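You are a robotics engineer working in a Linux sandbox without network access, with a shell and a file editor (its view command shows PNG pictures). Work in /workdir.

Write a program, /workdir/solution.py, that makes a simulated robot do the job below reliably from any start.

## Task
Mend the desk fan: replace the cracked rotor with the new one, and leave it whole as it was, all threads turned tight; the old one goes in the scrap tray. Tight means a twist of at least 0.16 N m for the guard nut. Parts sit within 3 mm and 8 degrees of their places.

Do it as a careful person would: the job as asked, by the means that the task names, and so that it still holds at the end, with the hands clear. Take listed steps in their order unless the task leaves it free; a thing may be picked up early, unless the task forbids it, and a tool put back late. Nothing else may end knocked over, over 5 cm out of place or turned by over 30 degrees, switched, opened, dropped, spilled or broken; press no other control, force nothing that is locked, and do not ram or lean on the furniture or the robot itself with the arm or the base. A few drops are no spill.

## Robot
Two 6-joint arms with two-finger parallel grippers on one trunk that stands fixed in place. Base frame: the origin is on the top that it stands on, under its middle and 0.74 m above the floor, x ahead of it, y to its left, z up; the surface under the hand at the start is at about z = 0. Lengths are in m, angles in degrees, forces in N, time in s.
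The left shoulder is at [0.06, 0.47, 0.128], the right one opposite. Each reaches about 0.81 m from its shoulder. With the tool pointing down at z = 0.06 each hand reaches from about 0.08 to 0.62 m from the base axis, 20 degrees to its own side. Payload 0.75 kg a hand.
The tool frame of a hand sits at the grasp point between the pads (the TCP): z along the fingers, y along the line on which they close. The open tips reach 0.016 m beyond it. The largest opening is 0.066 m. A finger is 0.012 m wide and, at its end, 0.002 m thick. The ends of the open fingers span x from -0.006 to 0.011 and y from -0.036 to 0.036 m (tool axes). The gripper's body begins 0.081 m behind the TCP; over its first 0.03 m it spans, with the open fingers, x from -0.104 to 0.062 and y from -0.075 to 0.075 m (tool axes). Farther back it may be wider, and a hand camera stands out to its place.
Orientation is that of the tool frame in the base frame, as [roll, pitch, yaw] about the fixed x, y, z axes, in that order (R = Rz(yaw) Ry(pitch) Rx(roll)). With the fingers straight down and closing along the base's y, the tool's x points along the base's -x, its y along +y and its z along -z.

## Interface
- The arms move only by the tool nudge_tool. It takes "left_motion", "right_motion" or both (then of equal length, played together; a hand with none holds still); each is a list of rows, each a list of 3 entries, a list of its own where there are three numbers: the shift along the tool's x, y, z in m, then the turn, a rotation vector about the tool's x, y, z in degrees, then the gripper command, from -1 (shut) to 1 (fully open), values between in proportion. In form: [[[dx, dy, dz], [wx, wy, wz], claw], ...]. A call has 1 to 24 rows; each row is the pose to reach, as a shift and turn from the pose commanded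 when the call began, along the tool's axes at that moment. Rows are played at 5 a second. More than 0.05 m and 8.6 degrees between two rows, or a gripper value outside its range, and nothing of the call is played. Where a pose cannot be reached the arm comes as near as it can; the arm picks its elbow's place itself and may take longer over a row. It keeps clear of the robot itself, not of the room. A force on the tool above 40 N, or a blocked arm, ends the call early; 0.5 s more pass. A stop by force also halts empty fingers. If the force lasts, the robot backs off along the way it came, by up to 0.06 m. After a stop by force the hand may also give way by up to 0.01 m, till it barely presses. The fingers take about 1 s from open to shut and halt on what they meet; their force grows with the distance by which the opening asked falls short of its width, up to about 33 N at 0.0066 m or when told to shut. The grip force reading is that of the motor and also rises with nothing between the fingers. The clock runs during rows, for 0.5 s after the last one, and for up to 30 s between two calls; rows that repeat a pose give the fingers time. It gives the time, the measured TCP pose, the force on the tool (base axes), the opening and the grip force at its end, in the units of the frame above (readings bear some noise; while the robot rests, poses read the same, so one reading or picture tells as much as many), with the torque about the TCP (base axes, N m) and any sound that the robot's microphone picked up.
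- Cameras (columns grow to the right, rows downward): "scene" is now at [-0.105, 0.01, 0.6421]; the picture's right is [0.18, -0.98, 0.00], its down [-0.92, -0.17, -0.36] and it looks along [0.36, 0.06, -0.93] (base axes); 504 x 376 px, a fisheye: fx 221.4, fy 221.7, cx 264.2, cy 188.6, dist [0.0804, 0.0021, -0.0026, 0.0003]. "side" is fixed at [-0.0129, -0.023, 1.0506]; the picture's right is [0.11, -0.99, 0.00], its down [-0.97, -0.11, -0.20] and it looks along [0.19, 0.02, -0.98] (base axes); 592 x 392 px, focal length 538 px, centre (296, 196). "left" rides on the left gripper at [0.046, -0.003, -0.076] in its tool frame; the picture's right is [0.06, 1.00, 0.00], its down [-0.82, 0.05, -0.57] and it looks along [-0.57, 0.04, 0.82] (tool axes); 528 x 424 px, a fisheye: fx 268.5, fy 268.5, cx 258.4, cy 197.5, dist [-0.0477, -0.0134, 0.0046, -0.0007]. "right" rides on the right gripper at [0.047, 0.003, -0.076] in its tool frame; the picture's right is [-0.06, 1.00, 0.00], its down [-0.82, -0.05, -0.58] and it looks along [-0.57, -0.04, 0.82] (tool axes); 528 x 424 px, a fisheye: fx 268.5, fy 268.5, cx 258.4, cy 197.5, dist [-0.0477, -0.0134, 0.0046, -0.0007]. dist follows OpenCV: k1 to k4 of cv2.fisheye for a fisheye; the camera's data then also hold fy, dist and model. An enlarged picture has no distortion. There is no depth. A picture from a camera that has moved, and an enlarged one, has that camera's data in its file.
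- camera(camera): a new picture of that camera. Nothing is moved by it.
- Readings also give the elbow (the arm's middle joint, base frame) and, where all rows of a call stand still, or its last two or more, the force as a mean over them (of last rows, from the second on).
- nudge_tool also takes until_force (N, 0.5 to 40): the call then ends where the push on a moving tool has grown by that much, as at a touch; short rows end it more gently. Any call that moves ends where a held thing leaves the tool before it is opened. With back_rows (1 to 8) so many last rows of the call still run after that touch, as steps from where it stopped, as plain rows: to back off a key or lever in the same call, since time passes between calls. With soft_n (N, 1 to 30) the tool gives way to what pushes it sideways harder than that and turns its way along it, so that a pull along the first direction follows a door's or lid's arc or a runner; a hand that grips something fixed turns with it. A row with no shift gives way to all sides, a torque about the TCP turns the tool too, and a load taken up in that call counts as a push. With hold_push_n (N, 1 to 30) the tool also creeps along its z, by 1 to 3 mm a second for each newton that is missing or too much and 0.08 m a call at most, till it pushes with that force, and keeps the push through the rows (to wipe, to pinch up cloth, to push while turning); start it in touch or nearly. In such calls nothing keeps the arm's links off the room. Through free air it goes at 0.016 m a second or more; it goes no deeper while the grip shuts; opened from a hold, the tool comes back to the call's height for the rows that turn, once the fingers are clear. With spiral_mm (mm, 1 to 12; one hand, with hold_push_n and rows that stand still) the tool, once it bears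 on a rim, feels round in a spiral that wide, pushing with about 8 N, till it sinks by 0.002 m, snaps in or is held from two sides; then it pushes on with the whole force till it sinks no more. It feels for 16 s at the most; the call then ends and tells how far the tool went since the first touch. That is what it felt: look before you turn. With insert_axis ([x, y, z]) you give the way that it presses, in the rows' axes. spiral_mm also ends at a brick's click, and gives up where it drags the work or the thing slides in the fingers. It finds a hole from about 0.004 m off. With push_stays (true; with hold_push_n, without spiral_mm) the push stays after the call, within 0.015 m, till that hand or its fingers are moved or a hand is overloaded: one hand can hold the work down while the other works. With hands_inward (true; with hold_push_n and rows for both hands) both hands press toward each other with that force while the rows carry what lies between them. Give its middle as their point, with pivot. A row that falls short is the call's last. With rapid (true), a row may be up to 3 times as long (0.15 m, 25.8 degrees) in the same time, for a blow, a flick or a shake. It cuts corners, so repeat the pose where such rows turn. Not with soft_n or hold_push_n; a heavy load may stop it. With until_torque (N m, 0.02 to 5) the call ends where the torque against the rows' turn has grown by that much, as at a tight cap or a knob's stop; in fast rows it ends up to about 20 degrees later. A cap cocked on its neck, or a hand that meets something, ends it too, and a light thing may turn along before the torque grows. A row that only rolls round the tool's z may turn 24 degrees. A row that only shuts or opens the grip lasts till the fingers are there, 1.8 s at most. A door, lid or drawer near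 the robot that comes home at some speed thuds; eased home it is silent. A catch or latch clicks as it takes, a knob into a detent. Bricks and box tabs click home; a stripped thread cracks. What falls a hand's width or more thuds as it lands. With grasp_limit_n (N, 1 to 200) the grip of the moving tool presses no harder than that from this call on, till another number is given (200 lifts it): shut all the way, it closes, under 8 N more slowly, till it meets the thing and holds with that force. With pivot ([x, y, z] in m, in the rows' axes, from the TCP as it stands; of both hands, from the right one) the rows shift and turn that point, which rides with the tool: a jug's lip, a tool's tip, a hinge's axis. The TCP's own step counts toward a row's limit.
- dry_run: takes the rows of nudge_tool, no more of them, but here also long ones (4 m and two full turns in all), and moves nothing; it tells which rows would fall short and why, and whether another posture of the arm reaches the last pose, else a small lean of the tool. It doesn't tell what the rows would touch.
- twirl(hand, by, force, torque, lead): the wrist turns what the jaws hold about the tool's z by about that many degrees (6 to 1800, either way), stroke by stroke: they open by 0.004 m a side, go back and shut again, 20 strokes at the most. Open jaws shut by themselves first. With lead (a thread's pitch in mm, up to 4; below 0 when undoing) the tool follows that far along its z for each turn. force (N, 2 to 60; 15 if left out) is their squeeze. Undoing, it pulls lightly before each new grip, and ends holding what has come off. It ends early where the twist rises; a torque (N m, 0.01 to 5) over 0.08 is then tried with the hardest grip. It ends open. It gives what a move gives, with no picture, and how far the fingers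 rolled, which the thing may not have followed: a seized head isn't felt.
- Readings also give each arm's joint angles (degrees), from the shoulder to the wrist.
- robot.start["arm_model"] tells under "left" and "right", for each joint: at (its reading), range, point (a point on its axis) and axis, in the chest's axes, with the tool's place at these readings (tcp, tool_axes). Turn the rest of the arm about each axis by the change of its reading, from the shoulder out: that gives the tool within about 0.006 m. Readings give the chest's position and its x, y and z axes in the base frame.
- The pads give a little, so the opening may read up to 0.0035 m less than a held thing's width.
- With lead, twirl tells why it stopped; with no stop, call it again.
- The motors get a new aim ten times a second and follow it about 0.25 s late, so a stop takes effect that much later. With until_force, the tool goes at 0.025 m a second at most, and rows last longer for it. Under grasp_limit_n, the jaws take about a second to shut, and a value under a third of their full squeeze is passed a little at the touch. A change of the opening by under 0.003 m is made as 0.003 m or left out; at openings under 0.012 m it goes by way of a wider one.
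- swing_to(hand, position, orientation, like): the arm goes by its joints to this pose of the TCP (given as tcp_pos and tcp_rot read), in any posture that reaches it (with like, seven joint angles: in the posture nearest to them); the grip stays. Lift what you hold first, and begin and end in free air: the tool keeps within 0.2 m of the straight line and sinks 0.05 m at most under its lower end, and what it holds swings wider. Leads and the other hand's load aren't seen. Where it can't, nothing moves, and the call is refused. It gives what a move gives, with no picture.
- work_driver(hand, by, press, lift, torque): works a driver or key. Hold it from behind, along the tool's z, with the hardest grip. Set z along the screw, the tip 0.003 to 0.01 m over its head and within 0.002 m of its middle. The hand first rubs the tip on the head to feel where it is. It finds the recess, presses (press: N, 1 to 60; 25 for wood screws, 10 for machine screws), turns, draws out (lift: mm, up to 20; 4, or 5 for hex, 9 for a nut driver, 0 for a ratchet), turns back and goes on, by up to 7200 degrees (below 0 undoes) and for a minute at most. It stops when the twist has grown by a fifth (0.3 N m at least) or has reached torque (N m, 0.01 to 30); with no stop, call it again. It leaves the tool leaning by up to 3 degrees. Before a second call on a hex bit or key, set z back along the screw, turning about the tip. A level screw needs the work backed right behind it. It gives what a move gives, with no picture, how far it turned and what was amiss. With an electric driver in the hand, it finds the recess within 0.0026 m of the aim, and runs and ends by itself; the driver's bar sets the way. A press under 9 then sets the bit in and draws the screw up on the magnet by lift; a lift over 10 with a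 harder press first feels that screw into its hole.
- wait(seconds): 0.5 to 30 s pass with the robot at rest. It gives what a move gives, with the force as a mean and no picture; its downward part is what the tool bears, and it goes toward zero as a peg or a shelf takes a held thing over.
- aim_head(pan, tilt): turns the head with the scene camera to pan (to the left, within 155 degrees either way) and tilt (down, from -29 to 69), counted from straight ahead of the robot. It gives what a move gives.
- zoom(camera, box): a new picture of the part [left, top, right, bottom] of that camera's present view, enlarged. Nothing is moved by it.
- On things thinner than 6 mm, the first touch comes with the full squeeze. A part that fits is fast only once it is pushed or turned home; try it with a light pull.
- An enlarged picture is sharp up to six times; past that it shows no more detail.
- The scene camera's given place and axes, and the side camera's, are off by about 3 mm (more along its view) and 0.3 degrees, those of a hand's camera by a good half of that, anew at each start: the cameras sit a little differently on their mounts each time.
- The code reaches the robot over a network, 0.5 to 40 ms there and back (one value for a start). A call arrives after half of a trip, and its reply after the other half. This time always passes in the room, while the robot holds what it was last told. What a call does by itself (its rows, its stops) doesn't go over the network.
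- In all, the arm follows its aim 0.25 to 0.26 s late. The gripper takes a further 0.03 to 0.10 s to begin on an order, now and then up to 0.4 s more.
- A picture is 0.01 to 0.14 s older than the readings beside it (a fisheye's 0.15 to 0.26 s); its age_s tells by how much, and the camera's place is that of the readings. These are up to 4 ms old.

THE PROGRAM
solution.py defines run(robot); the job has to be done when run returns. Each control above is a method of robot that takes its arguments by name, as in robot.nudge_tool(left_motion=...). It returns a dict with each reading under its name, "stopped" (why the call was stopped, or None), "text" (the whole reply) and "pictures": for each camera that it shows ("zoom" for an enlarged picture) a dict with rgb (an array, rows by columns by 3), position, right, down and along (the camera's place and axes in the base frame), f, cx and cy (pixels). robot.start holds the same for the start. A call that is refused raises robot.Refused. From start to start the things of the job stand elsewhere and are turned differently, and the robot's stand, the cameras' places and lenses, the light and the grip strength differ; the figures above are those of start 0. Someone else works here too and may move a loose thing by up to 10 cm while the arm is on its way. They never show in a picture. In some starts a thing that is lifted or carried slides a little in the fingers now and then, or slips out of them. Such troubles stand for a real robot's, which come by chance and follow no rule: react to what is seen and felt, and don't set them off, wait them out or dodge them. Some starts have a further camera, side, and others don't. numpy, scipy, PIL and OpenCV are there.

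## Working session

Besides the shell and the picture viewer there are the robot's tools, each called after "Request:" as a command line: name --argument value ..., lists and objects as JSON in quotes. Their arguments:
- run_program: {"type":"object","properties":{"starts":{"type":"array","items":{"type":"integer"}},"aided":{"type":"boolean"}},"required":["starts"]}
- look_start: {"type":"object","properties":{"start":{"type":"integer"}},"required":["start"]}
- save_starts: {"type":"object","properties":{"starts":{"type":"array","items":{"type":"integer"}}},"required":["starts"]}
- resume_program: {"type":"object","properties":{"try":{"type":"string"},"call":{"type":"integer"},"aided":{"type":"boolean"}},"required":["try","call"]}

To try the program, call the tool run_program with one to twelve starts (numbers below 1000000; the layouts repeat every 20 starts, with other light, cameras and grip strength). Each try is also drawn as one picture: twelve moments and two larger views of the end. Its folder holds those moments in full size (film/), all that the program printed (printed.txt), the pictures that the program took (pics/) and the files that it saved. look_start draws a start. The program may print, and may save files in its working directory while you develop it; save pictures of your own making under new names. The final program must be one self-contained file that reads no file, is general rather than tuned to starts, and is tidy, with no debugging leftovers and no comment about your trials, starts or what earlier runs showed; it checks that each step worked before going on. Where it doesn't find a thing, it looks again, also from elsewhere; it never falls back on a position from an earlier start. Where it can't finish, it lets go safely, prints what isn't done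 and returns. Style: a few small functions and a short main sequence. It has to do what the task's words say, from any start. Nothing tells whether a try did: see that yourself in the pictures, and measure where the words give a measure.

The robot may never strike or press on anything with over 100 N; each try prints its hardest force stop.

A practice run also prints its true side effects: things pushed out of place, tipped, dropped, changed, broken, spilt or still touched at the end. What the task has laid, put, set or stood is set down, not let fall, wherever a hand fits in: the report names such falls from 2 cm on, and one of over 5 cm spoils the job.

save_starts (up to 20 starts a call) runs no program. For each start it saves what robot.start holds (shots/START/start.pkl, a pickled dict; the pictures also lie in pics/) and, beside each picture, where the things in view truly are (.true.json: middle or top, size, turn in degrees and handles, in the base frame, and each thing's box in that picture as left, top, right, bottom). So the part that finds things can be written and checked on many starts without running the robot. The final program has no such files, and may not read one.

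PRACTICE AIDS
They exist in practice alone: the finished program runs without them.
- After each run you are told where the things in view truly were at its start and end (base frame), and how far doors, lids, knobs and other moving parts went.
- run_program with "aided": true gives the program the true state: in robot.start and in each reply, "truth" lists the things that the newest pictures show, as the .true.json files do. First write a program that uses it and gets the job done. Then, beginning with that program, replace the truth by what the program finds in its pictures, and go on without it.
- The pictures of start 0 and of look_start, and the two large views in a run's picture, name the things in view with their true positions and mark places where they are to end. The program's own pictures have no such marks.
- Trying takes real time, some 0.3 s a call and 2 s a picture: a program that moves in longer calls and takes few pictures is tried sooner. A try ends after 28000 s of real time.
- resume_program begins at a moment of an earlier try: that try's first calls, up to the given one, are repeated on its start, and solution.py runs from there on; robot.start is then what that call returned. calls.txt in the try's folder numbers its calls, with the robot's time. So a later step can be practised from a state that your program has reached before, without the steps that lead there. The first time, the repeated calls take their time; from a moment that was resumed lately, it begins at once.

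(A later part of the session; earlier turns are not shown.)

View /workdir/runs/061_start64/film.png

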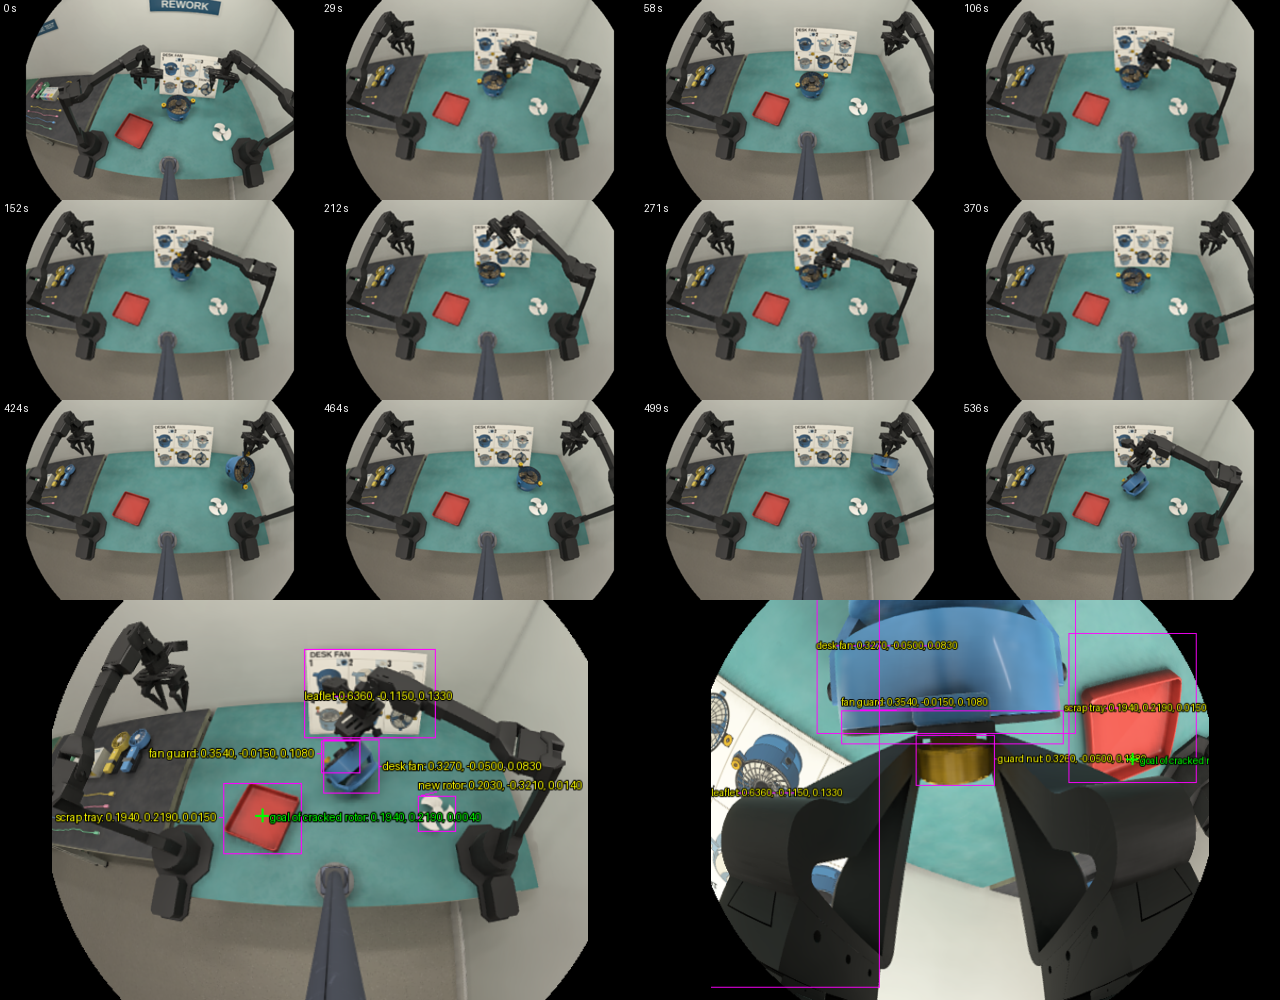

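```bash
cd /workdir && ls && wc -l src/* && cat src/1_geometry.py src/3_hand.py
```

```text
bak
dev
pics
runs
sets
shots
solution.py
src
start0
tmp_a.txt
tmp_b.txt
tmp_hang.png
tmp_m.png
   85 src/1_geometry.py
  346 src/2_vision.py
  281 src/3_hand.py
  126 src/4_bench.py
  501 src/5_steps.py
 1339 total
"""Mends a desk fan: nuts and guard off, cracked rotor to the scrap tray, new rotor on, guard and nuts back.

Poses are 4 x 4 matrices in the base frame; lengths are in m, angles in degrees. The fan's frame has its origin in
the top face of the seated guard and its x axis through the two studs. Parts are found by colour with the scene
camera and measured by fitting their outlines. The arms read a little off, so each hand measures a part again with
its own camera, close up, before it touches it.
"""
from collections import namedtuple
from itertools import product

import cv2
import numpy as np
from numpy.linalg import inv, norm
from scipy.spatial.transform import Rotation


class Trouble(Exception):
    """A step did not work out."""


class OutOfReach(Trouble):
    """An arm fell short of a pose."""


# ---------------------------------------------------------------- Poses

UP = np.array([0.0, 0.0, 1.0])


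def turn(vector):
    return Rotation.from_rotvec(vector, degrees=True).as_matrix()


def turn_of(rotation):
    return Rotation.from_matrix(rotation).as_rotvec(degrees=True)


def pose(position=(0, 0, 0), rotation=np.eye(3)):
    T = np.eye(4)
    T[:3, :3], T[:3, 3] = rotation, position
    return T


def spin(yaw):
    return pose(rotation=turn(UP * yaw))


def above(T, height):
    return pose(UP * height) @ T


def apply(T, points):
    return np.asarray(points) @ T[:3, :3].T + T[:3, 3]


def moved(T, step):
    return pose(T[:3, 3] + step[:3], turn(step[3:]) @ T[:3, :3])


def offset(T, start):
    """The shift and turn, in base axes, that lead from start to T."""
    return np.r_[T[:3, 3] - start[:3, 3], turn_of(T[:3, :3] @ start[:3, :3].T)]


def bearing(vector):
    return np.degrees(np.arctan2(vector[1], vector[0]))


def wrapped(angle, period=360):
    return (angle + period / 2) % period - period / 2


def apart(A, B):
    return norm(A[:2, 3] - B[:2, 3])


def tilt_of(T):
    return np.degrees(np.arccos(np.clip(T[2, 2], -1, 1)))


def hand_down(yaw, lean=0.0):
    """A tool that points down, with its camera opposite to yaw and leaning back to that side."""
    return spin(yaw) @ pose(rotation=turn([0, 180 - lean, 0]))


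# ---------------------------------------------------------------- Arms

STIFFNESS = np.array([150, 150, 250, 50, 80, 13])  # of the joints, in N m a radian
OPEN, WRIST, ARM = 0.066, 0.2, 0.606  # the widest opening, TCP to wrist, and wrist to shoulder at full stretch
BRACKET = (-0.115, 0, -0.14)  # the point of the gripper that stands out farthest
LOW, HIGH = 0.19, 0.33  # the heights at which a hand travels: over the fan, and over what stands behind it
NEAREST, PARKED = 0.3, 12  # the least distance from the shoulder at which it does so, and the heading at which it waits
WOUND, ROLL_AXIS = 166, np.array([0.001, 0, 0])  # how far the wrist rolls either way, and about which point of the tool
SAG, MOST_BIAS = np.array([0, 0, 0.004, 0, 0, 0]), np.array([0.007, 0.007, 0.007, 2, 2, 2])


def between(A, B, step=0.035):
    x = offset(B, A)
    count = int(max(1, np.ceil(norm(x[:3]) / step), np.ceil(norm(x[3:]) / 8)))
    return [moved(A, x * i / count) for i in range(1, count + 1)]


def play(paths, **options):
    """Moves the hands along their paths, in step; False where the torque that was asked for stopped them."""
    hand = next(iter(paths))
    for i in range(0, len(paths[hand]), 24):
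        rows = {h.side + '_motion': [h.row(T) for T in path[i:i + 24]] for h, path in paths.items()}
        reply = hand.robot.nudge_tool(**rows, **options)
        stopped, short = reply['stopped'] or '', 'out of reach' in reply['text']
        for h in (hand, hand.other):
            h.read(reply)
            if 'force' in stopped or (stopped or short) and h in paths:
                h.aim = h.at
            elif h in paths:
                h.aim = paths[h][i:i + 24][-1]
        if 'torque' in stopped:
            return False
        if stopped:
            raise Trouble(stopped)
        if short:
            raise OutOfReach('a pose is out of reach')
    return True


class Hand:
    """An arm with its gripper and camera. at is the tool's pose and aim the one commanded, both without the tilt
    by which the readings are off. eye is the camera's place in the tool frame, as the fingers in its picture show it.
    load is the part that it carries, and held that part's pose in the tool frame. Nothing tall stands nearer than
    free_ahead."""

    def __init__(self, robot, side):
        self.robot, self.side, self.other = robot, side, None
        self.model = robot.start['arm_model'][side]
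        self.shoulder = np.add(self.model['point'][1], robot.start['chest position'])
        self.inward = -np.sign(self.shoulder[1])
        self.tilt, self.bias, self.claw, self.heard = np.zeros(3), SAG, 1.0, set()
        self.load, self.held, self.free_ahead = None, np.eye(4), 0.0
        self.read(robot.start)
        self.aim = self.at
        view = View(robot.start['pictures'][side])
        fingers, fitting = refine(view, self.at, lambda eye: FINGERS, [0.003] * 3 + [0.05] * 3, self.at, (14, 10, 6, 4, 3, 2))
        self.eye = apply(inv(fingers if fitting.mean() > 0.6 else self.at), view.eye)
        log(side, 'camera at', f1(self.eye * 1000), f1(apply(inv(self.at), view.eye) * 1000), 'q %.2f' % fitting.mean())  #DEV

    def read(self, reply):
        position, angles, force, torque, self.joints, self.opening = (
            reply[f'{self.side}_{key}'] for key in ('tcp_pos', 'tcp_rot', 'force', 'wrist_torque', 'joint angles', 'opening'))
        T = pose(position, Rotation.from_euler('xyz', angles, degrees=True).as_matrix())
        self.at, self.force, self.twist = self.as_read(T, -1), np.array(force), -T[:3, 2] @ torque
        self.wound = self.inward * self.joints[6]
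        self.heard |= {sound for sound in ('pop', 'snap') if sound in reply['text']}

    def row(self, T):
        step = inv(self.as_read(self.aim)) @ self.as_read(T)
        return [step[:3, 3].tolist(), turn_of(step[:3, :3]).tolist(), self.claw]

    def sync(self):
        """Parks, and commands that pose outright, since all rows count from the commanded one. An arm that has got
        into an awkward posture rises and swings back to its first one."""
        try:
            self.park()
        except OutOfReach:
            self.lift(LOW - self.at[2, 3])
        aim = self.within_reach(self.aloft(self.inward * PARKED, NEAREST, HIGH))
        T, posture = self.as_read(aim), self.robot.start[self.side + '_joint angles']
        angles = Rotation.from_matrix(T[:3, :3]).as_euler('xyz', degrees=True)
        self.read(self.robot.swing_to(hand=self.side, position=T[:3, 3].tolist(), orientation=angles.tolist(), like=posture))
        self.aim = aim

    # Poses

    def heading(self, T):
        return bearing(T[:3, 3] - self.shoulder)

    def reach(self, T):
        return norm(T[:2, 3] - self.shoulder[:2])

    def as_read(self, T, sign=1):
        """A pose of the tool as the arm reads it; sign -1 leads back."""
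        return moved(T, np.r_[0, 0, 0, sign * turn(UP * self.heading(T)) @ self.tilt])

    def set_tilt(self, tilt):
        aim, at, self.tilt = self.as_read(self.aim), self.as_read(self.at), tilt
        self.aim, self.at = self.as_read(aim, -1), self.as_read(at, -1)
        log('  tilt', self.side, f1(self.tilt))  #DEV

    def level_by(self, T):
        """Learns the tilt of the readings from the measured pose of a level part; gives that pose without it."""
        seen = inv(self.at) @ T
        self.set_tilt(self.tilt + turn(-UP * self.heading(self.at)) @ np.degrees(np.cross(UP, T[:3, 2])))
        return self.at @ seen

    def facing(self, T, rolls=(0, 45, -45, 90, -90, 150, -150)):
        """The pose T of the load, turned about its own axis so that the wrist comes to stand at the first of these
        rolls that suits the arm."""
        poses = [T @ spin(self.heading(T) - roll - bearing(-(T @ inv(self.held))[:, 0])) for roll in rolls]
        return next((P for P in poses if self.at_ease(above(P @ inv(self.held), 0.025))), poses[0])

    def raised(self, T, degrees):
        """T swung up about the shoulder."""
        axis = np.cross(T[:3, 3] - self.shoulder, UP)
        return pose(self.shoulder, turn(axis * degrees / norm(axis))) @ pose(-self.shoulder) @ T

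    def at_ease(self, T):
        """Whether at T the arm is neither stretched out nor folded back toward the wall, the wrist neither straight
        nor bent too far, and the gripper's back clear of the head's pole."""
        T = self.as_read(T)
        wrist = (apply(T, -WRIST * UP) - self.shoulder) / ARM
        rise, fold = np.degrees([np.arcsin(wrist[2] / norm(wrist)), np.arccos(min(norm(wrist), 1))])
        along, _, over = T[:3, 2] @ turn(UP * bearing(wrist)) @ turn([0, fold - rise, 0])
        clear = np.all(norm(apply(T, [BRACKET, -WRIST * UP])[:, :2], axis=1) > (0.045, 0.09))
        return fold > 15 and rise + fold < 92 and along > np.cos(np.radians(119)) and over < -0.15 and clear

    def leaning(self, T, lean):
        return moved(T, np.r_[0, 0, 0, turn(UP * self.heading(T)) @ [0, -lean, 0]])

    def lean_for(self, T):
        """How far the arm asks the tool at T to lean toward the shoulder."""
        return next((lean for lean in sorted(range(-60, 60), key=abs) if self.at_ease(self.leaning(T, lean))), 0)

    def within_reach(self, T):
        return self.leaning(T, self.lean_for(T))

    def pushing(self, T, force):
        """The command beyond T at which the soft joints push with that force."""
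        F, axes, points = np.eye(4), [], []
        for i in (0, 1, 3, 4, 5, 6):
            axes.append(F[:3, :3] @ self.model['axis'][i])
            points.append(apply(F, self.model['point'][i]))
            F = pose(points[-1], turn(axes[-1] * (self.joints[i] - self.model['at'][i]))) @ pose(-points[-1]) @ F
        levers = np.cross(axes, apply(F, self.model['tcp']) - np.array(points))
        give = levers @ force / STIFFNESS
        return moved(T, np.r_[give @ levers, np.degrees(give @ axes)])

    # Moves

    def follow(self, poses, step=0.035):
        """Goes straight from pose to pose, and comes to rest."""
        play({self: [T for A, B in zip([self.aim] + poses, poses) for T in between(A, B, step)] + poses[-1:]})

    def travel(self, T):
        """Takes the load, or the empty tool, to T: up, round the shoulder and down."""
        T = self.within_reach(T @ inv(self.held))
        a, b = (np.r_[self.heading(P), max(self.reach(P), NEAREST), turn_of(hand_down(self.heading(P))[:3, :3].T @ P[:3, :3])]
                for P in (self.aim, T))
        count = int(np.ceil(max(abs(b[0] - a[0]) / 3.5 + norm(b[2:] - a[2:]) / 8, abs(b[1] - a[1]) / 0.03, 1)))
        way = [self.aloft(heading, reach, 0) @ pose(rotation=turn(twist)) for heading, reach, *twist in np.linspace(a, b, count + 1)]
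        ahead = max(P[0, 3] for P in way) + 0.04 + (self.load.size / 2 if self.load else 0)
        height = max(self.aim[2, 3], T[2, 3], LOW if ahead < self.free_ahead else HIGH)
        self.follow([self.within_reach(above(P, height)) for P in way] + [T])

    def aloft(self, heading, reach, height, lean=0):
        return pose((*self.shoulder[:2], height)) @ spin(heading) @ pose((reach, 0, 0)) @ hand_down(0, lean)

    def lookout(self, heading, reach, lean=0):
        """Goes to a high pose; heading counts toward the other arm."""
        T = self.within_reach(self.aloft(self.inward * heading, reach, HIGH, lean))
        if norm(T - self.aim) > 0.001:
            self.travel(T @ self.held)

    def park(self):
        self.lookout(PARKED, NEAREST)

    def settle(self, T, within=0.001):
        """Brings the load, or the empty tool, to T. It comes from above, so that the shoulder's play is always
        taken up the same way, and learns how far off the arm comes to rest."""
        T = self.within_reach(T @ inv(self.held))
        for _ in range(6):
            miss = offset(T, self.at)
            if norm(miss[:2]) < within and abs(miss[2]) < max(within, 0.002) and norm(miss[3:]) < 1.5:
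                break
            arc = [self.raised(moved(T, self.bias), a) for a in (3.5, 2, 1, 0.5, 0.2, 0, 0)]
            play({self: between(self.aim, arc[0]) + arc})
            self.bias = SAG + np.clip(self.bias - SAG + 0.7 * offset(T, self.at), -MOST_BIAS, MOST_BIAS)
        log('  settle', _, f1(offset(T, self.at) * K6), 'bias', f1(self.bias * K6))  #DEV
        if norm(offset(T, self.at)[:3]) > within + 0.004:
            self.bias = SAG
            raise Trouble(f'the {self.side} hand is blocked')

    def touch_down(self, stalls=2):
        """Sinks by small steps until the tool bears on something or stalls that often in a row; at first from the
        shoulder alone, which keeps it on its line."""
        heights = [self.at[2, 3]]
        for step in range(17):
            if self.force[2] > 18 or step >= stalls and heights[-1 - stalls] - heights[-1] < 0.0012 * stalls:
                return
            self.follow([self.raised(self.aim, np.degrees(-0.004 / self.reach(self.at))) if step < 3 else above(self.aim, -0.004)])
            heights.append(self.at[2, 3])
            log('    sink', f1([1000 * (heights[-2] - heights[-1])]), f1(self.at[:3, 3] * 1000), self.force)  #DEV
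        raise Trouble(f'the {self.load.name} finds nothing to stand on')

    def lift(self, height):
        """Swings up from the shoulder until the tool has risen that far."""
        goal = self.at[2, 3] + height
        for _ in range(12):
            missing = goal - self.at[2, 3]
            if missing > 0:
                self.follow([self.raised(self.aim, np.degrees((missing + 0.003) / self.reach(self.at)))], 0.008)

    def relax(self):
        """Takes back whatever the tool presses with."""
        self.follow([moved(self.at, self.bias)], 0.01)

    def roll(self, degrees, rate=22, pitch=0.0, centre=ROLL_AXIS, **options):
        """Screws the tool round the line along its z through centre."""
        angles, axis = np.linspace(0, degrees, 2 + int(abs(degrees) / rate))[1:], centre - ROLL_AXIS
        return play({self: [self.aim @ pose(axis + UP * pitch * a / 360, turn(UP * a)) @ pose(-axis) for a in angles]}, **options)

    def wind(self, angle):
        """Rolls the wrist to that angle, and comes to rest."""
        self.roll(angle - self.wound)
        self.follow([self.aim])

    def spread(self, opening):
        self.claw = float(np.clip(2 * opening / OPEN - 1, -1, 1))
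        play({self: [self.aim] * 2})

    def shut(self, width):
        self.spread(0)
        if abs(self.opening - width) > 0.003:
            raise Trouble(f'the {self.side} fingers hold {self.opening:.4f} m, not {width} m')

    def carry(self, part, T):
        self.load, self.held = part, inv(self.at) @ T

    def unload(self):
        self.load, self.held = None, np.eye(4)

    def release(self):
        """Opens the fingers and draws them back."""
        self.relax()
        self.unload()
        if self.claw == -1:
            self.spread(self.opening + 0.014)
        self.lift(0.004)
        self.follow([self.aim @ pose(-UP * 0.035)], 0.01)

    # Sight

    def look(self):
        return View(self.robot.camera(camera=self.side)['pictures'][self.side], self)

    def check_load(self):
        """Measures anew how the load sits in the fingers, where it may slide and tip; gives the picture."""
        view = self.look()
        if not self.load:
            return view
        T, quality = None, 0.0
        for tip in (0, 12, -12, 24, -24) if self.load.size > BROAD else [0]:
            if quality < 0.65:
                guess = self.at @ pose(UP * 0.01, turn([0, tip, 0])) @ pose(-UP * 0.01) @ self.held
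                T, quality = max((T, quality), fit(view, self.load, guess, 0.008, 6, 0.005, 6), key=lambda found: found[1])
        if quality < FAIR:
            raise Trouble(f'the {self.load.name} has slipped')
        self.held = inv(self.at) @ T
        return view

    def measure(self, part, guess, span=0.006, yaw_span=0, rise=0.004, tilt=1.0, least=FAIR):
        """The pose of a part that lies near guess, as this arm finds it."""
        view = self.check_load()
        if self.load and self.load is not GUARD:
            part = behind(part, inv(guess) @ self.at @ self.held @ pose(UP * 0.009), self.load.size / 2 + 0.004)
        T, quality = fit(view, part, guess, span, yaw_span, rise, tilt)
        if quality < least:
            raise Trouble(f'the {part.name} is not where it was')
        return T
```

```bash
cd /workdir && cat src/5_steps.py
```

```text
# ---------------------------------------------------------------- Handling

SEATED = 90  # a nut that stops with more degrees than this to go has snagged
TIGHT = 0.27  # the twist to read on a nut: 0.16 N m, the wrist's friction and a margin
SEAT = pose(UP * -0.034)  # the rotor's pose in the fan's frame
FOOT = 0.06  # the radius of the fan's foot
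FARTHEST = 0.54  # from its shoulder, of a hand that stands upright over the fan
# Points on the outside of a gripper: on its body, and on the open fingers.
BULK = np.array([*product(np.linspace(-0.115, 0.062, 5), (-0.075, 0, 0.075), (-0.066, -0.13)), (0, 0.03, 0.01), (0, -0.03, 0.01)])
PROBES = np.array([(0, 0, 0), (1, 0, 0), (-0.5, 0.87, 0), (-0.5, -0.87, 0)])  # the ways to feel for a fit


def close_in(hand, part, T, goal, heights):
    """Brings the load, or the empty tool, down by these heights over goal, which is given in the part's frame.
    Gives the part's pose as measured on the way."""
    level = part.size > BROAD and tilt_of(T) < 3
    hand.travel(above(T @ goal, heights[0]))
    T = hand.measure(part, T, 0.025, 12, 0.012, 4)
    if level:
        T = hand.level_by(T)
    for height in heights[1:]:
        hand.settle(above(T @ goal, height), 0.0007 + height / 20)
        T = hand.measure(part, T)
    return T


def grasp_of(part, lean=0):
    """The tool's pose on a part, in that part's frame."""
    return pose(UP * (part.grip - 0.016)) @ hand_down(90, lean) @ pose((-0.002, 0, -0.016))


def take(hand, part, T, grasp):
    hand.spread(part.width + 0.022)
    T = close_in(hand, part, T, grasp, (0.06, 0.02))
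    hand.settle(T @ grasp)
    hand.shut(part.width)
    hand.carry(part, T)
    hand.lift(0.02)
    hand.check_load()


def pick_up(hand, part, T, lean=0):
    askew = hand.heading(T) - bearing(T[:, 1])
    rest = wrapped(askew, part.period)
    take(hand, part, T @ spin(askew - rest), spin(0 if part is GUARD else rest) @ grasp_of(part, lean))


def set_down(hand, spot, holder=None):
    """Stands the load on spot. A part that is to hold it there is measured on the way."""
    T = hand.facing(above(spot, hand.load.rest))
    hand.travel(above(T, 0.046))
    if holder:
        T[:2, 3] = hand.measure(holder, spot, 0.02, 6, 0.012, 4)[:2, 3]
        hand.settle(above(T, 0.046), 0.004)
    hand.check_load()
    hand.settle(above(T, 0.024), 0.004)
    hand.touch_down()
    log('  down', f1(offset(hand.at @ hand.held, T) * K6), hand.force)  #DEV
    hand.release()
    watch(hand, True)  #DEV


def fetch(bench, hand, part, T, seat, lean=0):
    """Picks up the part at T for its seat in the open fan, and gives the fan's pose. The part will hide the fan, so
    the empty hand measures that first."""
    hand.spread(OPEN)
    fan = close_in(hand, HOUSING, bench.fan, seat @ grasp_of(part, lean), (0.06, 0.03))
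    tilt = hand.tilt
    pick_up(hand, part, T, lean)
    hand.set_tilt(tilt)
    return fan


def back_off(bench, hand):
    """Frees a hand that is down at the work. Its load comes along if it is loose."""
    if hand.load and abs(hand.opening - hand.load.width) > 0.004:
        hand.unload()
    if hand.at[2, 3] < LOW and hand.load:
        hand.relax()
        try:
            hand.lift(0.03)
        except Trouble:
            hand.release()
    elif hand.at[2, 3] < LOW:
        hand.release()


def clear_away(bench):
    """Lets go of the fan, stands what the hands carry on the mat, and parks them."""
    for hand in bench.hands:
        works(bench, 'backing off', back_off, hand)
    bench.sync()
    for hand in bench.hands:
        if hand.load:
            set_down(hand, bench.free_spot(hand, GUARD_ROOM if hand.load.size > BROAD else NUT_ROOM))
            hand.park()


def land(hand, part, T, goal, height, stalls, probe=(0, 0, 0)):
    """Lowers the load from that height onto goal, shifted by probe. Gives the part's pose, and how far from goal the
    load is seen to rest."""
    hand.heard = set()
    hand.settle(above(T @ goal, height + 0.003), 0.0012)
    T = hand.measure(part, T, rise=0.001, tilt=0.3)
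    hand.settle(above(T @ goal @ pose(probe), height), 0.0007)
    for high in (0.0025, 0.0035, 0.0045):
        hand.touch_down(stalls)
        if 'snap' in hand.heard:
            return T, 0.0
        hand.check_load()
        gap = (hand.at @ hand.held - T @ goal)[2, 3]
        log('  gap %.1f' % (gap * 1000))  #DEV
        if gap < high:
            T = hand.measure(part, above(T, gap - 0.0006), rise=0.0003, tilt=0.3)
            log('  misfit', f1(hand.at[:3, :3].T @ (hand.at @ hand.held - T @ goal)[:3, 3] * 1000), hand.force)  #DEV
            watch(hand, True)  #DEV
            return T, apart(hand.at @ hand.held, T @ goal)
    return T, gap


# ---------------------------------------------------------------- The fan's place

def slide_fan(bench, step):
    """Shifts and turns the covered fan by the guard's knob."""
    hand, grasp = bench.nearer_hand(bench.fan), grasp_of(GUARD)
    hand.spread(GUARD.width + 0.022)
    hand.settle(close_in(hand, bench.outline(), bench.fan, grasp, (0.06, 0.02)) @ grasp)
    hand.shut(GUARD.width)
    end = moved(hand.at, step)
    for _ in range(2):
        hand.follow([moved(hand.aim, offset(end, hand.at) * [1, 1, 0, 0, 0, 1])], 0.004)
        log('  slid', f1(step * K6), f1(offset(hand.at, end) * K6), hand.force)  #DEV
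        watch(hand, True)  #DEV
    hand.release()
    bench.find_fan()


def draw_near(bench):
    """Slides the fan as little as need be, if a hand could not stand upright on a stud or on the knob."""
    def beyond(fan):
        return max(bench.nearer_hand(fan).reach(fan), *(bench.hand_at(x).reach(fan @ pose((x, 0, 0))) for x in (-STUD, STUD))) - FARTHEST
    if beyond(bench.fan) > 0:
        steps = [np.array([0.007 * x, 0.007 * y, 0, 0, 0, 4 * a]) for x, y, a in product(range(-4, 5), repeat=3)]
        slide_fan(bench, min(steps, key=lambda s: 5 * max(beyond(moved(bench.fan, s)), -0.015) + norm([*s[:2], s[5] / 600])))


def put_back(bench):
    """Slides the fan back toward where it stood, if the work has moved it much."""
    step = offset(bench.home, bench.fan)
    if norm(step[:2]) > 0.025 or abs(step[5]) > 15:
        slide_fan(bench, 0.7 * step)
    bench.park()


# ---------------------------------------------------------------- The nuts
# A lug's frame is the fan's, moved to the stud.

def lift_off(bench, hand, x, lug):
    """Lifts the nut in the fingers and carries it; but if the fan is seen to hang on, puts it back."""
    part, start, aim = behind(about(bench.outline(studs=[-x]), x), pose(UP * 0.016), 0.016), hand.at, hand.aim
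    lug = pose((*start[:2, 3], lug[2, 3]), lug[:3, :3])
    hand.lift(0.026)
    view, rise = hand.look(), (hand.at - start)[2, 3]
    tipped = pose((*hand.at[:2, 3], lug[2, 3] + rise), lug[:3, :3] @ turn([0, -np.sign(x) * np.degrees(rise / (STUD + FOOT)), 0]))
    standing, hanging = (fit(view, part, T, 0.01, 18, 0.004, 3)[1] for T in (lug, tipped))
    log('  behind', 'standing %.2f hanging %.2f' % (standing, hanging))  #DEV
    watch(hand, True)  #DEV
    if hanging > max(standing, FAIR):
        hand.follow([aim], 0.004)
        raise Trouble('the nut is still on its thread')
    hand.carry(NUT, hand.at @ inv(pose(UP * NUT.grip) @ hand_down(0)))
    bench.on_fan.remove(x)


def reach_nut(bench, hand, x):
    """Brings the open fingers round the nut on the stud at x; gives the pose of its lug."""
    grasp = pose(UP * (NUT.grip + bench.height(x))) @ hand_down(90)
    hand.spread(NUT.width + 0.02)
    lug = close_in(hand, about(bench.outline(), x), bench.fan @ pose((x, 0, 0)), grasp, (0.06, 0.025))
    if fit(hand.look(), NUT, above(lug, bench.height(x)), 0.004)[1] < FAIR:
        bench.on_fan.remove(x)
        raise Trouble('the nut is not on its stud')
    hand.settle(lug @ grasp, 0.003)
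    return lug


def stroke(hand, degrees, rate=22, **options):
    """Centres on the nut, takes it with the wrist wound back, and turns it; above 0 does it up. Gives the turn made.
    Undoing, it pulls lightly, or the rising nut would rock the fan and walk it over the mat."""
    hand.relax()
    hand.spread(NUT.width + 0.013)
    nut = hand.at[:3, 3] - UP * NUT.grip
    hand.follow([hand.raised(hand.aim, 2.5)])
    hand.wind((140 if degrees > 0 else -WOUND) - degrees)
    nut = hand.measure(NUT, pose(nut) @ spin(bearing(hand.at[:, 0])), 0.008)
    hand.settle(above(nut, NUT.grip) @ hand_down(180) @ pose(-ROLL_AXIS))
    hand.shut(NUT.width)
    if degrees < 0:
        hand.follow([hand.pushing(hand.aim, 6 * UP)])
    start = hand.wound
    hand.roll(degrees, rate, PITCH, **options)
    log('  stroke', '%.0f' % degrees, 'j7', hand.wound, 'twist %.2f' % hand.twist, f1(hand.at[:3, 3] * 1000), hand.opening, hand.force)  #DEV
    return hand.wound - start


def tighten(hand):
    """Turns on by small steps; whether the twist has come up to TIGHT."""
    for _ in range(15):
        hand.roll(2)
        log('  tighten', hand.wound, 'twist %.2f' % hand.twist, hand.opening)  #DEV
        if hand.twist > TIGHT:
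            return True
    return False


def remove_nut(bench, x):
    hand = bench.hand_at(x)
    if x in bench.on_fan:
        draw_near(bench)
        spot = bench.free_spot(hand, NUT_ROOM)
        lug = reach_nut(bench, hand, x)
        for goal in np.arange(THREAD + 140, bench.undone[x] + 20, -2 * WOUND)[::-1]:
            bench.undone[x] -= stroke(hand, bench.undone[x] - goal)
        bench.undone[x] = THREAD - 40
        lift_off(bench, hand, x, lug)
        set_down(hand, spot)
    if bench.search(NUT_LIES, hand=hand)[1][2, 3] > 0.05:
        stand_nut(bench, hand)


def handy(bench, hand, T):
    """Whether the tool at T suits the arm and keeps clear of the fan."""
    points = apply(T, BULK)
    clear = np.all((points[:, 2] > 0.105) | (norm(points[:, :2] - bench.fan[:2, 3], axis=1) > 0.105))
    return clear and hand.at_ease(T) and abs(wrapped(hand.heading(T) - bearing(-T[:, 0]))) < 140


def ways_to_take(bench, hand, lie, T):
    """The hand's grasps on a nut that lies so, each with the turn in which it can then let the nut go. Those that
    leave it nearest to upright come first."""
    yaws = (0, 180) if lie.period else np.add((0, 45, -45, 90, -90, 135, -135), hand.heading(T) - bearing(T[:, 1]))
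    grasps = [(spin(yaw) @ grasp_of(lie, lean), lean) for lean in (0, 33, -33) for yaw in yaws]
    ways = [(hand, grasp, pose(rotation=(hand_down(0, end) @ inv(grasp))[:3, :3]))
            for grasp, lean in grasps if handy(bench, hand, T @ grasp) for end in (lean, 0, 47)]
    return sorted(ways, key=lambda way: round(tilt_of(way[2] @ tipped(90 * NUT_LIES.index(lie)))))


def stand_nut(bench, hand):
    """Sees that a nut stands on the mat where the hand can take it from straight above; gives its pose and that grasp.
    One that has fallen over or is hard to reach is first moved to a free spot by either hand, and righted."""
    for _ in range(6):
        lie, T = bench.search(NUT_LIES, hand=hand)
        ways = ways_to_take(bench, hand, lie, T) or ways_to_take(bench, hand.other, lie, T)
        log('  lie', NUT_LIES.index(lie), f1(T[:3, 3] * 1000), ways and (ways[0][0].side, round(180 - tilt_of(ways[0][1])), round(tilt_of(ways[0][2] @ tipped(90 * NUT_LIES.index(lie))))))  #DEV
        if ways:
            helper, grasp, tip = ways[0]
            if helper is hand and lie is NUT and tilt_of(grasp) > 179 and T[2, 3] < 0.05:
                return T, grasp
            spot = bench.free_spot(hand, LEANING_ROOM, helper)
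            take(helper, lie, T, grasp)
            helper.carry(placed(lie, tip), helper.at @ helper.held @ inv(tip))
            set_down(helper, spot)
        elif apart(T, bench.fan) < 0.14:
            slide_fan(bench, offset(bench.fan, T) * [1, 1, 0, 0, 0, 0] * 0.03 / apart(T, bench.fan))
        else:
            raise Trouble('the nut lies out of reach')
    raise Trouble('the nut does not stay upright')


def find_stud(hand, part, lug):
    """Gives the lug's pose, and in its frame that of the nut on the stud's tip, with the wrist wound back. The guard
    has play on the studs, so the stud itself is measured, with the nut held aside."""
    tip = inv(lug) @ hand.facing(above(lug, 0.006), [-WOUND])
    hand.settle(pose(0.015 * (UP - hand.at[:3, 0])) @ lug @ tip, 0.0015)
    lug = hand.measure(part, lug, rise=0.002, tilt=0.5)
    stud, quality = fit(hand.look(), BARE_STUD, lug, BARE_STUD.slack, rise=0.0001)
    log('  stud', f1((stud - lug)[:3, 3] * 1000), 'tool', f1(hand.at[:3, :3].T @ (stud - lug)[:3, 3] * 1000), 'q %.2f' % quality)  #DEV
    return lug, pose(apply(inv(lug), stud[:3, 3])) @ tip if quality > GOOD else tip


def start_nut(bench, hand, x):
    """Sets the nut that the hand carries on the stud at x, and gives it its first turn."""
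    part, lug = about(bench.outline(), x), bench.fan @ pose((x, 0, 0))
    across = hand.facing(above(lug, 0.006), [hand.heading(lug) - bearing(lug[:, 1])])
    lug = close_in(hand, part, lug, inv(lug) @ across, (0.06, 0.03))
    hand.wind(-WOUND)
    for _ in range(4):
        lug, miss = land(hand, part, *find_stud(hand, part, lug), 0.007, 1)
        if miss < 0.0025:
            break
        hand.lift(0.008)
    else:
        raise Trouble('the nut does not go on its stud')
    hand.follow([hand.pushing(hand.aim, -2 * UP)], 0.003)
    centre = hand.held[:3, 3]
    hand.unload()
    bench.on_fan.add(x)
    bench.undone[x] = THREAD - 2 * WOUND
    hand.roll(WOUND - hand.wound, 8, PITCH, centre)
    return lug


def fit_nut(bench, x):
    hand = bench.hand_at(x)
    if x in bench.on_fan:
        draw_near(bench)
        lug = reach_nut(bench, hand, x)
    else:
        nut, grasp = stand_nut(bench, hand)
        draw_near(bench)
        take(hand, NUT, nut, grasp)
        lug = start_nut(bench, hand, x)
    while (turned := stroke(hand, 280, 12, until_torque=0.14)) > 270:
        bench.undone[x] -= turned
        if bench.undone[x] < -THREAD / 2:
            bench.undone[x] = 0
            lift_off(bench, hand, x, lug)
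            raise Trouble('the nut has missed its thread')
    bench.undone[x] -= turned
    tight = bench.undone[x] < SEATED and tighten(hand)
    log('  undone', bench.undone[x])  #DEV
    hand.release()
    watch(hand, True)  #DEV
    if bench.undone[x] > SEATED and turned < 140:
        bench.find_fan()
        remove_nut(bench, x)
    if not tight:
        raise Trouble('the nut does not get tight on its seat')


# ---------------------------------------------------------------- The guard

def remove_guard(bench):
    """Lays the guard flat on the mat, unless it lies there; gives its pose."""
    for _ in range(3):
        guard = bench.find(GUARD, bench.fan)
        if guard[2, 3] < 0.01:
            return guard
        hand = bench.nearer_hand(guard)
        spot = bench.free_spot(hand, GUARD_ROOM)
        take(hand, GUARD, guard, grasp_of(GUARD))
        set_down(hand, spot)
    raise Trouble('the guard does not stay on the mat')


def fit_guard(bench):
    guard = remove_guard(bench)
    hand = min(bench.hands, key=lambda hand: max(hand.reach(guard), hand.reach(bench.fan)))
    fan = fetch(bench, hand, GUARD, guard, np.eye(4))
    hand.travel(above(fan, 0.05))
    hand.check_load()
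    for probe in 0.001 * PROBES:
        hand.settle(above(fan, 0.03), 0.001)
        fan = hand.measure(HOUSING, fan, 0.004, 0, 0.001, 0.3)
        hand.settle(above(fan @ pose(probe), 0.015), 0.0007)
        hand.touch_down()
        hand.check_load()
        log('  rel', f1(offset(hand.at @ hand.held, fan) * K6), hand.force)  #DEV
        if (hand.at @ hand.held - fan)[2, 3] < 0.007:
            break
    else:
        raise Trouble('the guard stands on its studs')
    hand.release()
    guard = inv(fan) @ hand.measure(GUARD, fan, 0.01, 6, 0.01, 4)
    log('  rel', f1(offset(guard, np.eye(4)) * K6))  #DEV
    watch(hand, True)  #DEV
    if guard[2, 3] > 0.004 or tilt_of(guard) > 2:
        raise Trouble('the guard is not down over its studs')


# ---------------------------------------------------------------- The rotors

def pulling_grasps(bench):
    """The right hand's grasp on the housing's wall, clear of the lugs and the switch, and the left hand's on the hub."""
    wall, hub = pose((0.0725, -0.009, -0.019)) @ hand_down(90, -40) @ pose(-UP * 0.016), SEAT @ spin(-32) @ grasp_of(OLD_ROTOR, 25)
    pairs = [(spin(a) @ wall, spin(a) @ hub) for a in (-60, 30, -40, -120) if abs(wrapped(bearing(bench.fan[:, 0]) + a + 138)) < 48]
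    return min(pairs, key=lambda pair: sum(hand.lean_for(above(bench.fan @ T, 0.02))**2 for hand, T in zip((bench.right, bench.left), pair)))


def pull_rotor(bench):
    """The right hand pinches the housing's wall and bears down while the left draws the rotor off its shaft."""
    holder, puller = bench.right, bench.left
    wall, hub = pulling_grasps(bench)
    holder.spread(OPEN)
    fan = close_in(holder, HOUSING, bench.fan, wall, (0.06, 0.03))
    holder.spread(0.016)
    holder.settle(fan @ wall, 0.0015)
    holder.shut(0.004)
    watch(holder, True)  #DEV
    puller.spread(OLD_ROTOR.width + 0.02)
    fan = close_in(puller, HOUSING, bench.fan, hub, (0.07, 0.03))
    rotor = puller.measure(OLD_ROTOR, fan @ SEAT, 0.002, 60, 0.001, 0.5)
    puller.settle(fan @ hub)
    puller.shut(OLD_ROTOR.width)
    start, hold, pull, puller.heard = puller.at, holder.aim, puller.pushing(puller.aim, puller.force * [1, 1, 0]), set()
    for force in range(8, 50, 3):
        play({holder: [holder.pushing(hold, -min(force + 4, 17) * UP)] * 2, puller: [puller.pushing(pull, force * UP)] * 2})
        log('  pull', force, f1(offset(puller.at, start) * K6), puller.force, '|', f1(offset(holder.at, hold) * K6), holder.force)  #DEV
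        if 'pop' in puller.heard or (puller.at - start)[2, 3] > 0.015:
            break
    if 'pop' not in puller.heard:
        play({holder: [hold] * 3, puller: [pull] * 3})
        raise Trouble('the rotor does not come off')
    puller.carry(OLD_ROTOR, puller.at @ inv(start) @ rotor)
    bench.on_fan.remove('cracked rotor')
    puller.follow([above(pull, 0.03)], 0.01)
    log('  popped', f1(offset(puller.at, start) * K6), puller.force)  #DEV
    holder.release()
    holder.follow([holder.aim @ pose(-UP * 0.04)])
    puller.lift(start[2, 3] + 0.055 - puller.at[2, 3])
    puller.check_load()


def scrap_rotor(bench):
    hand, tray = bench.left, bench.find(TRAY)
    if 'cracked rotor' in bench.on_fan:
        pull_rotor(bench)
    elif apart(rotor := bench.find(OLD_ROTOR, above(bench.fan @ SEAT, 0.008)), tray) > 0.03:
        pick_up(hand, OLD_ROTOR, rotor)
    if hand.load:
        set_down(hand, tray, TRAY)
    if apart(bench.find(OLD_ROTOR), bench.find(TRAY)) > 0.03:
        raise Trouble('the cracked rotor is not in the tray')


def press_home(hand, fan, seat):
    """Lowers the rotor onto its shaft, feeling round for it if need be, and presses until it snaps."""
    for probe in 0.002 * PROBES:
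        fan, miss = land(hand, HOUSING, fan, seat, 0.023, 2, probe)
        if miss < 0.0037:
            break
    else:
        raise Trouble('the rotor does not go on its shaft')
    start = hand.aim
    for force in range(3, 33, 3):
        if 'snap' in hand.heard:
            return
        hand.follow([hand.pushing(start, -force * UP)], 0.004)
        log('  press', force, f1(offset(hand.at, start) * K6), hand.force)  #DEV
    raise Trouble('the rotor does not snap home')


def fit_rotor(bench):
    hand = bench.right
    if 'new rotor' in bench.on_fan:
        return
    seat = SEAT @ spin(hand.heading(bench.fan) - bearing(bench.fan[:, 1]))
    fan = fetch(bench, hand, NEW_ROTOR, bench.find(NEW_ROTOR, above(bench.fan @ SEAT, 0.008)), seat, np.clip(150 * (hand.reach(bench.fan) - 0.5), 0, 20))
    seat = inv(fan) @ hand.facing(fan @ SEAT)
    hand.travel(above(fan @ seat, 0.06))
    hand.check_load()
    hand.settle(above(fan @ seat, 0.04), 0.002)
    fan = hand.measure(HOUSING, fan, rise=0.002, tilt=0.5)
    try:
        press_home(hand, fan, seat)
    finally:
        if 'snap' in hand.heard:
            hand.unload()
            bench.on_fan.add('new rotor')
    hand.release()
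    watch(hand, True)  #DEV


# ---------------------------------------------------------------- The job

STEPS = (('taking the right nut off', remove_nut, STUD), ('taking the left nut off', remove_nut, -STUD),
         ('taking the guard off', remove_guard), ('scrapping the cracked rotor', scrap_rotor),
         ('fitting the new rotor', fit_rotor), ('fitting the guard', fit_guard),
         ('doing up the right nut', fit_nut, STUD), ('doing up the left nut', fit_nut, -STUD),
         ('leaving the fan in its place', put_back))


def works(bench, name, action, *details):
    try:
        action(bench, *details)
        return True
    except (Trouble, bench.robot.Refused) as trouble:
        print(f'Trouble in {name}: {trouble}')
        log('TROUBLE', name, trouble)  #DEV
        return False


def attempt(bench, name, step, *details):
    """Tries a step up to five times, each time with free hands and a new look at the fan."""
    for _ in range(5):
        if works(bench, name, Bench.find_fan) and works(bench, name, step, *details):
            return True
        any(works(bench, 'clearing away', clear_away) for _ in range(3))
    return False


def run(robot):
    bench = Bench(robot)
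    first = restore(bench)  #DEV
    for done, step in enumerate(STEPS):
        if done < first: continue  #DEV
        snapshot(bench, done, step[0])  #DEV
        if not attempt(bench, *step):
            print('Not done:', ', '.join(name for name, *_ in STEPS[done:]))
            return
    print('The fan is mended.')
```

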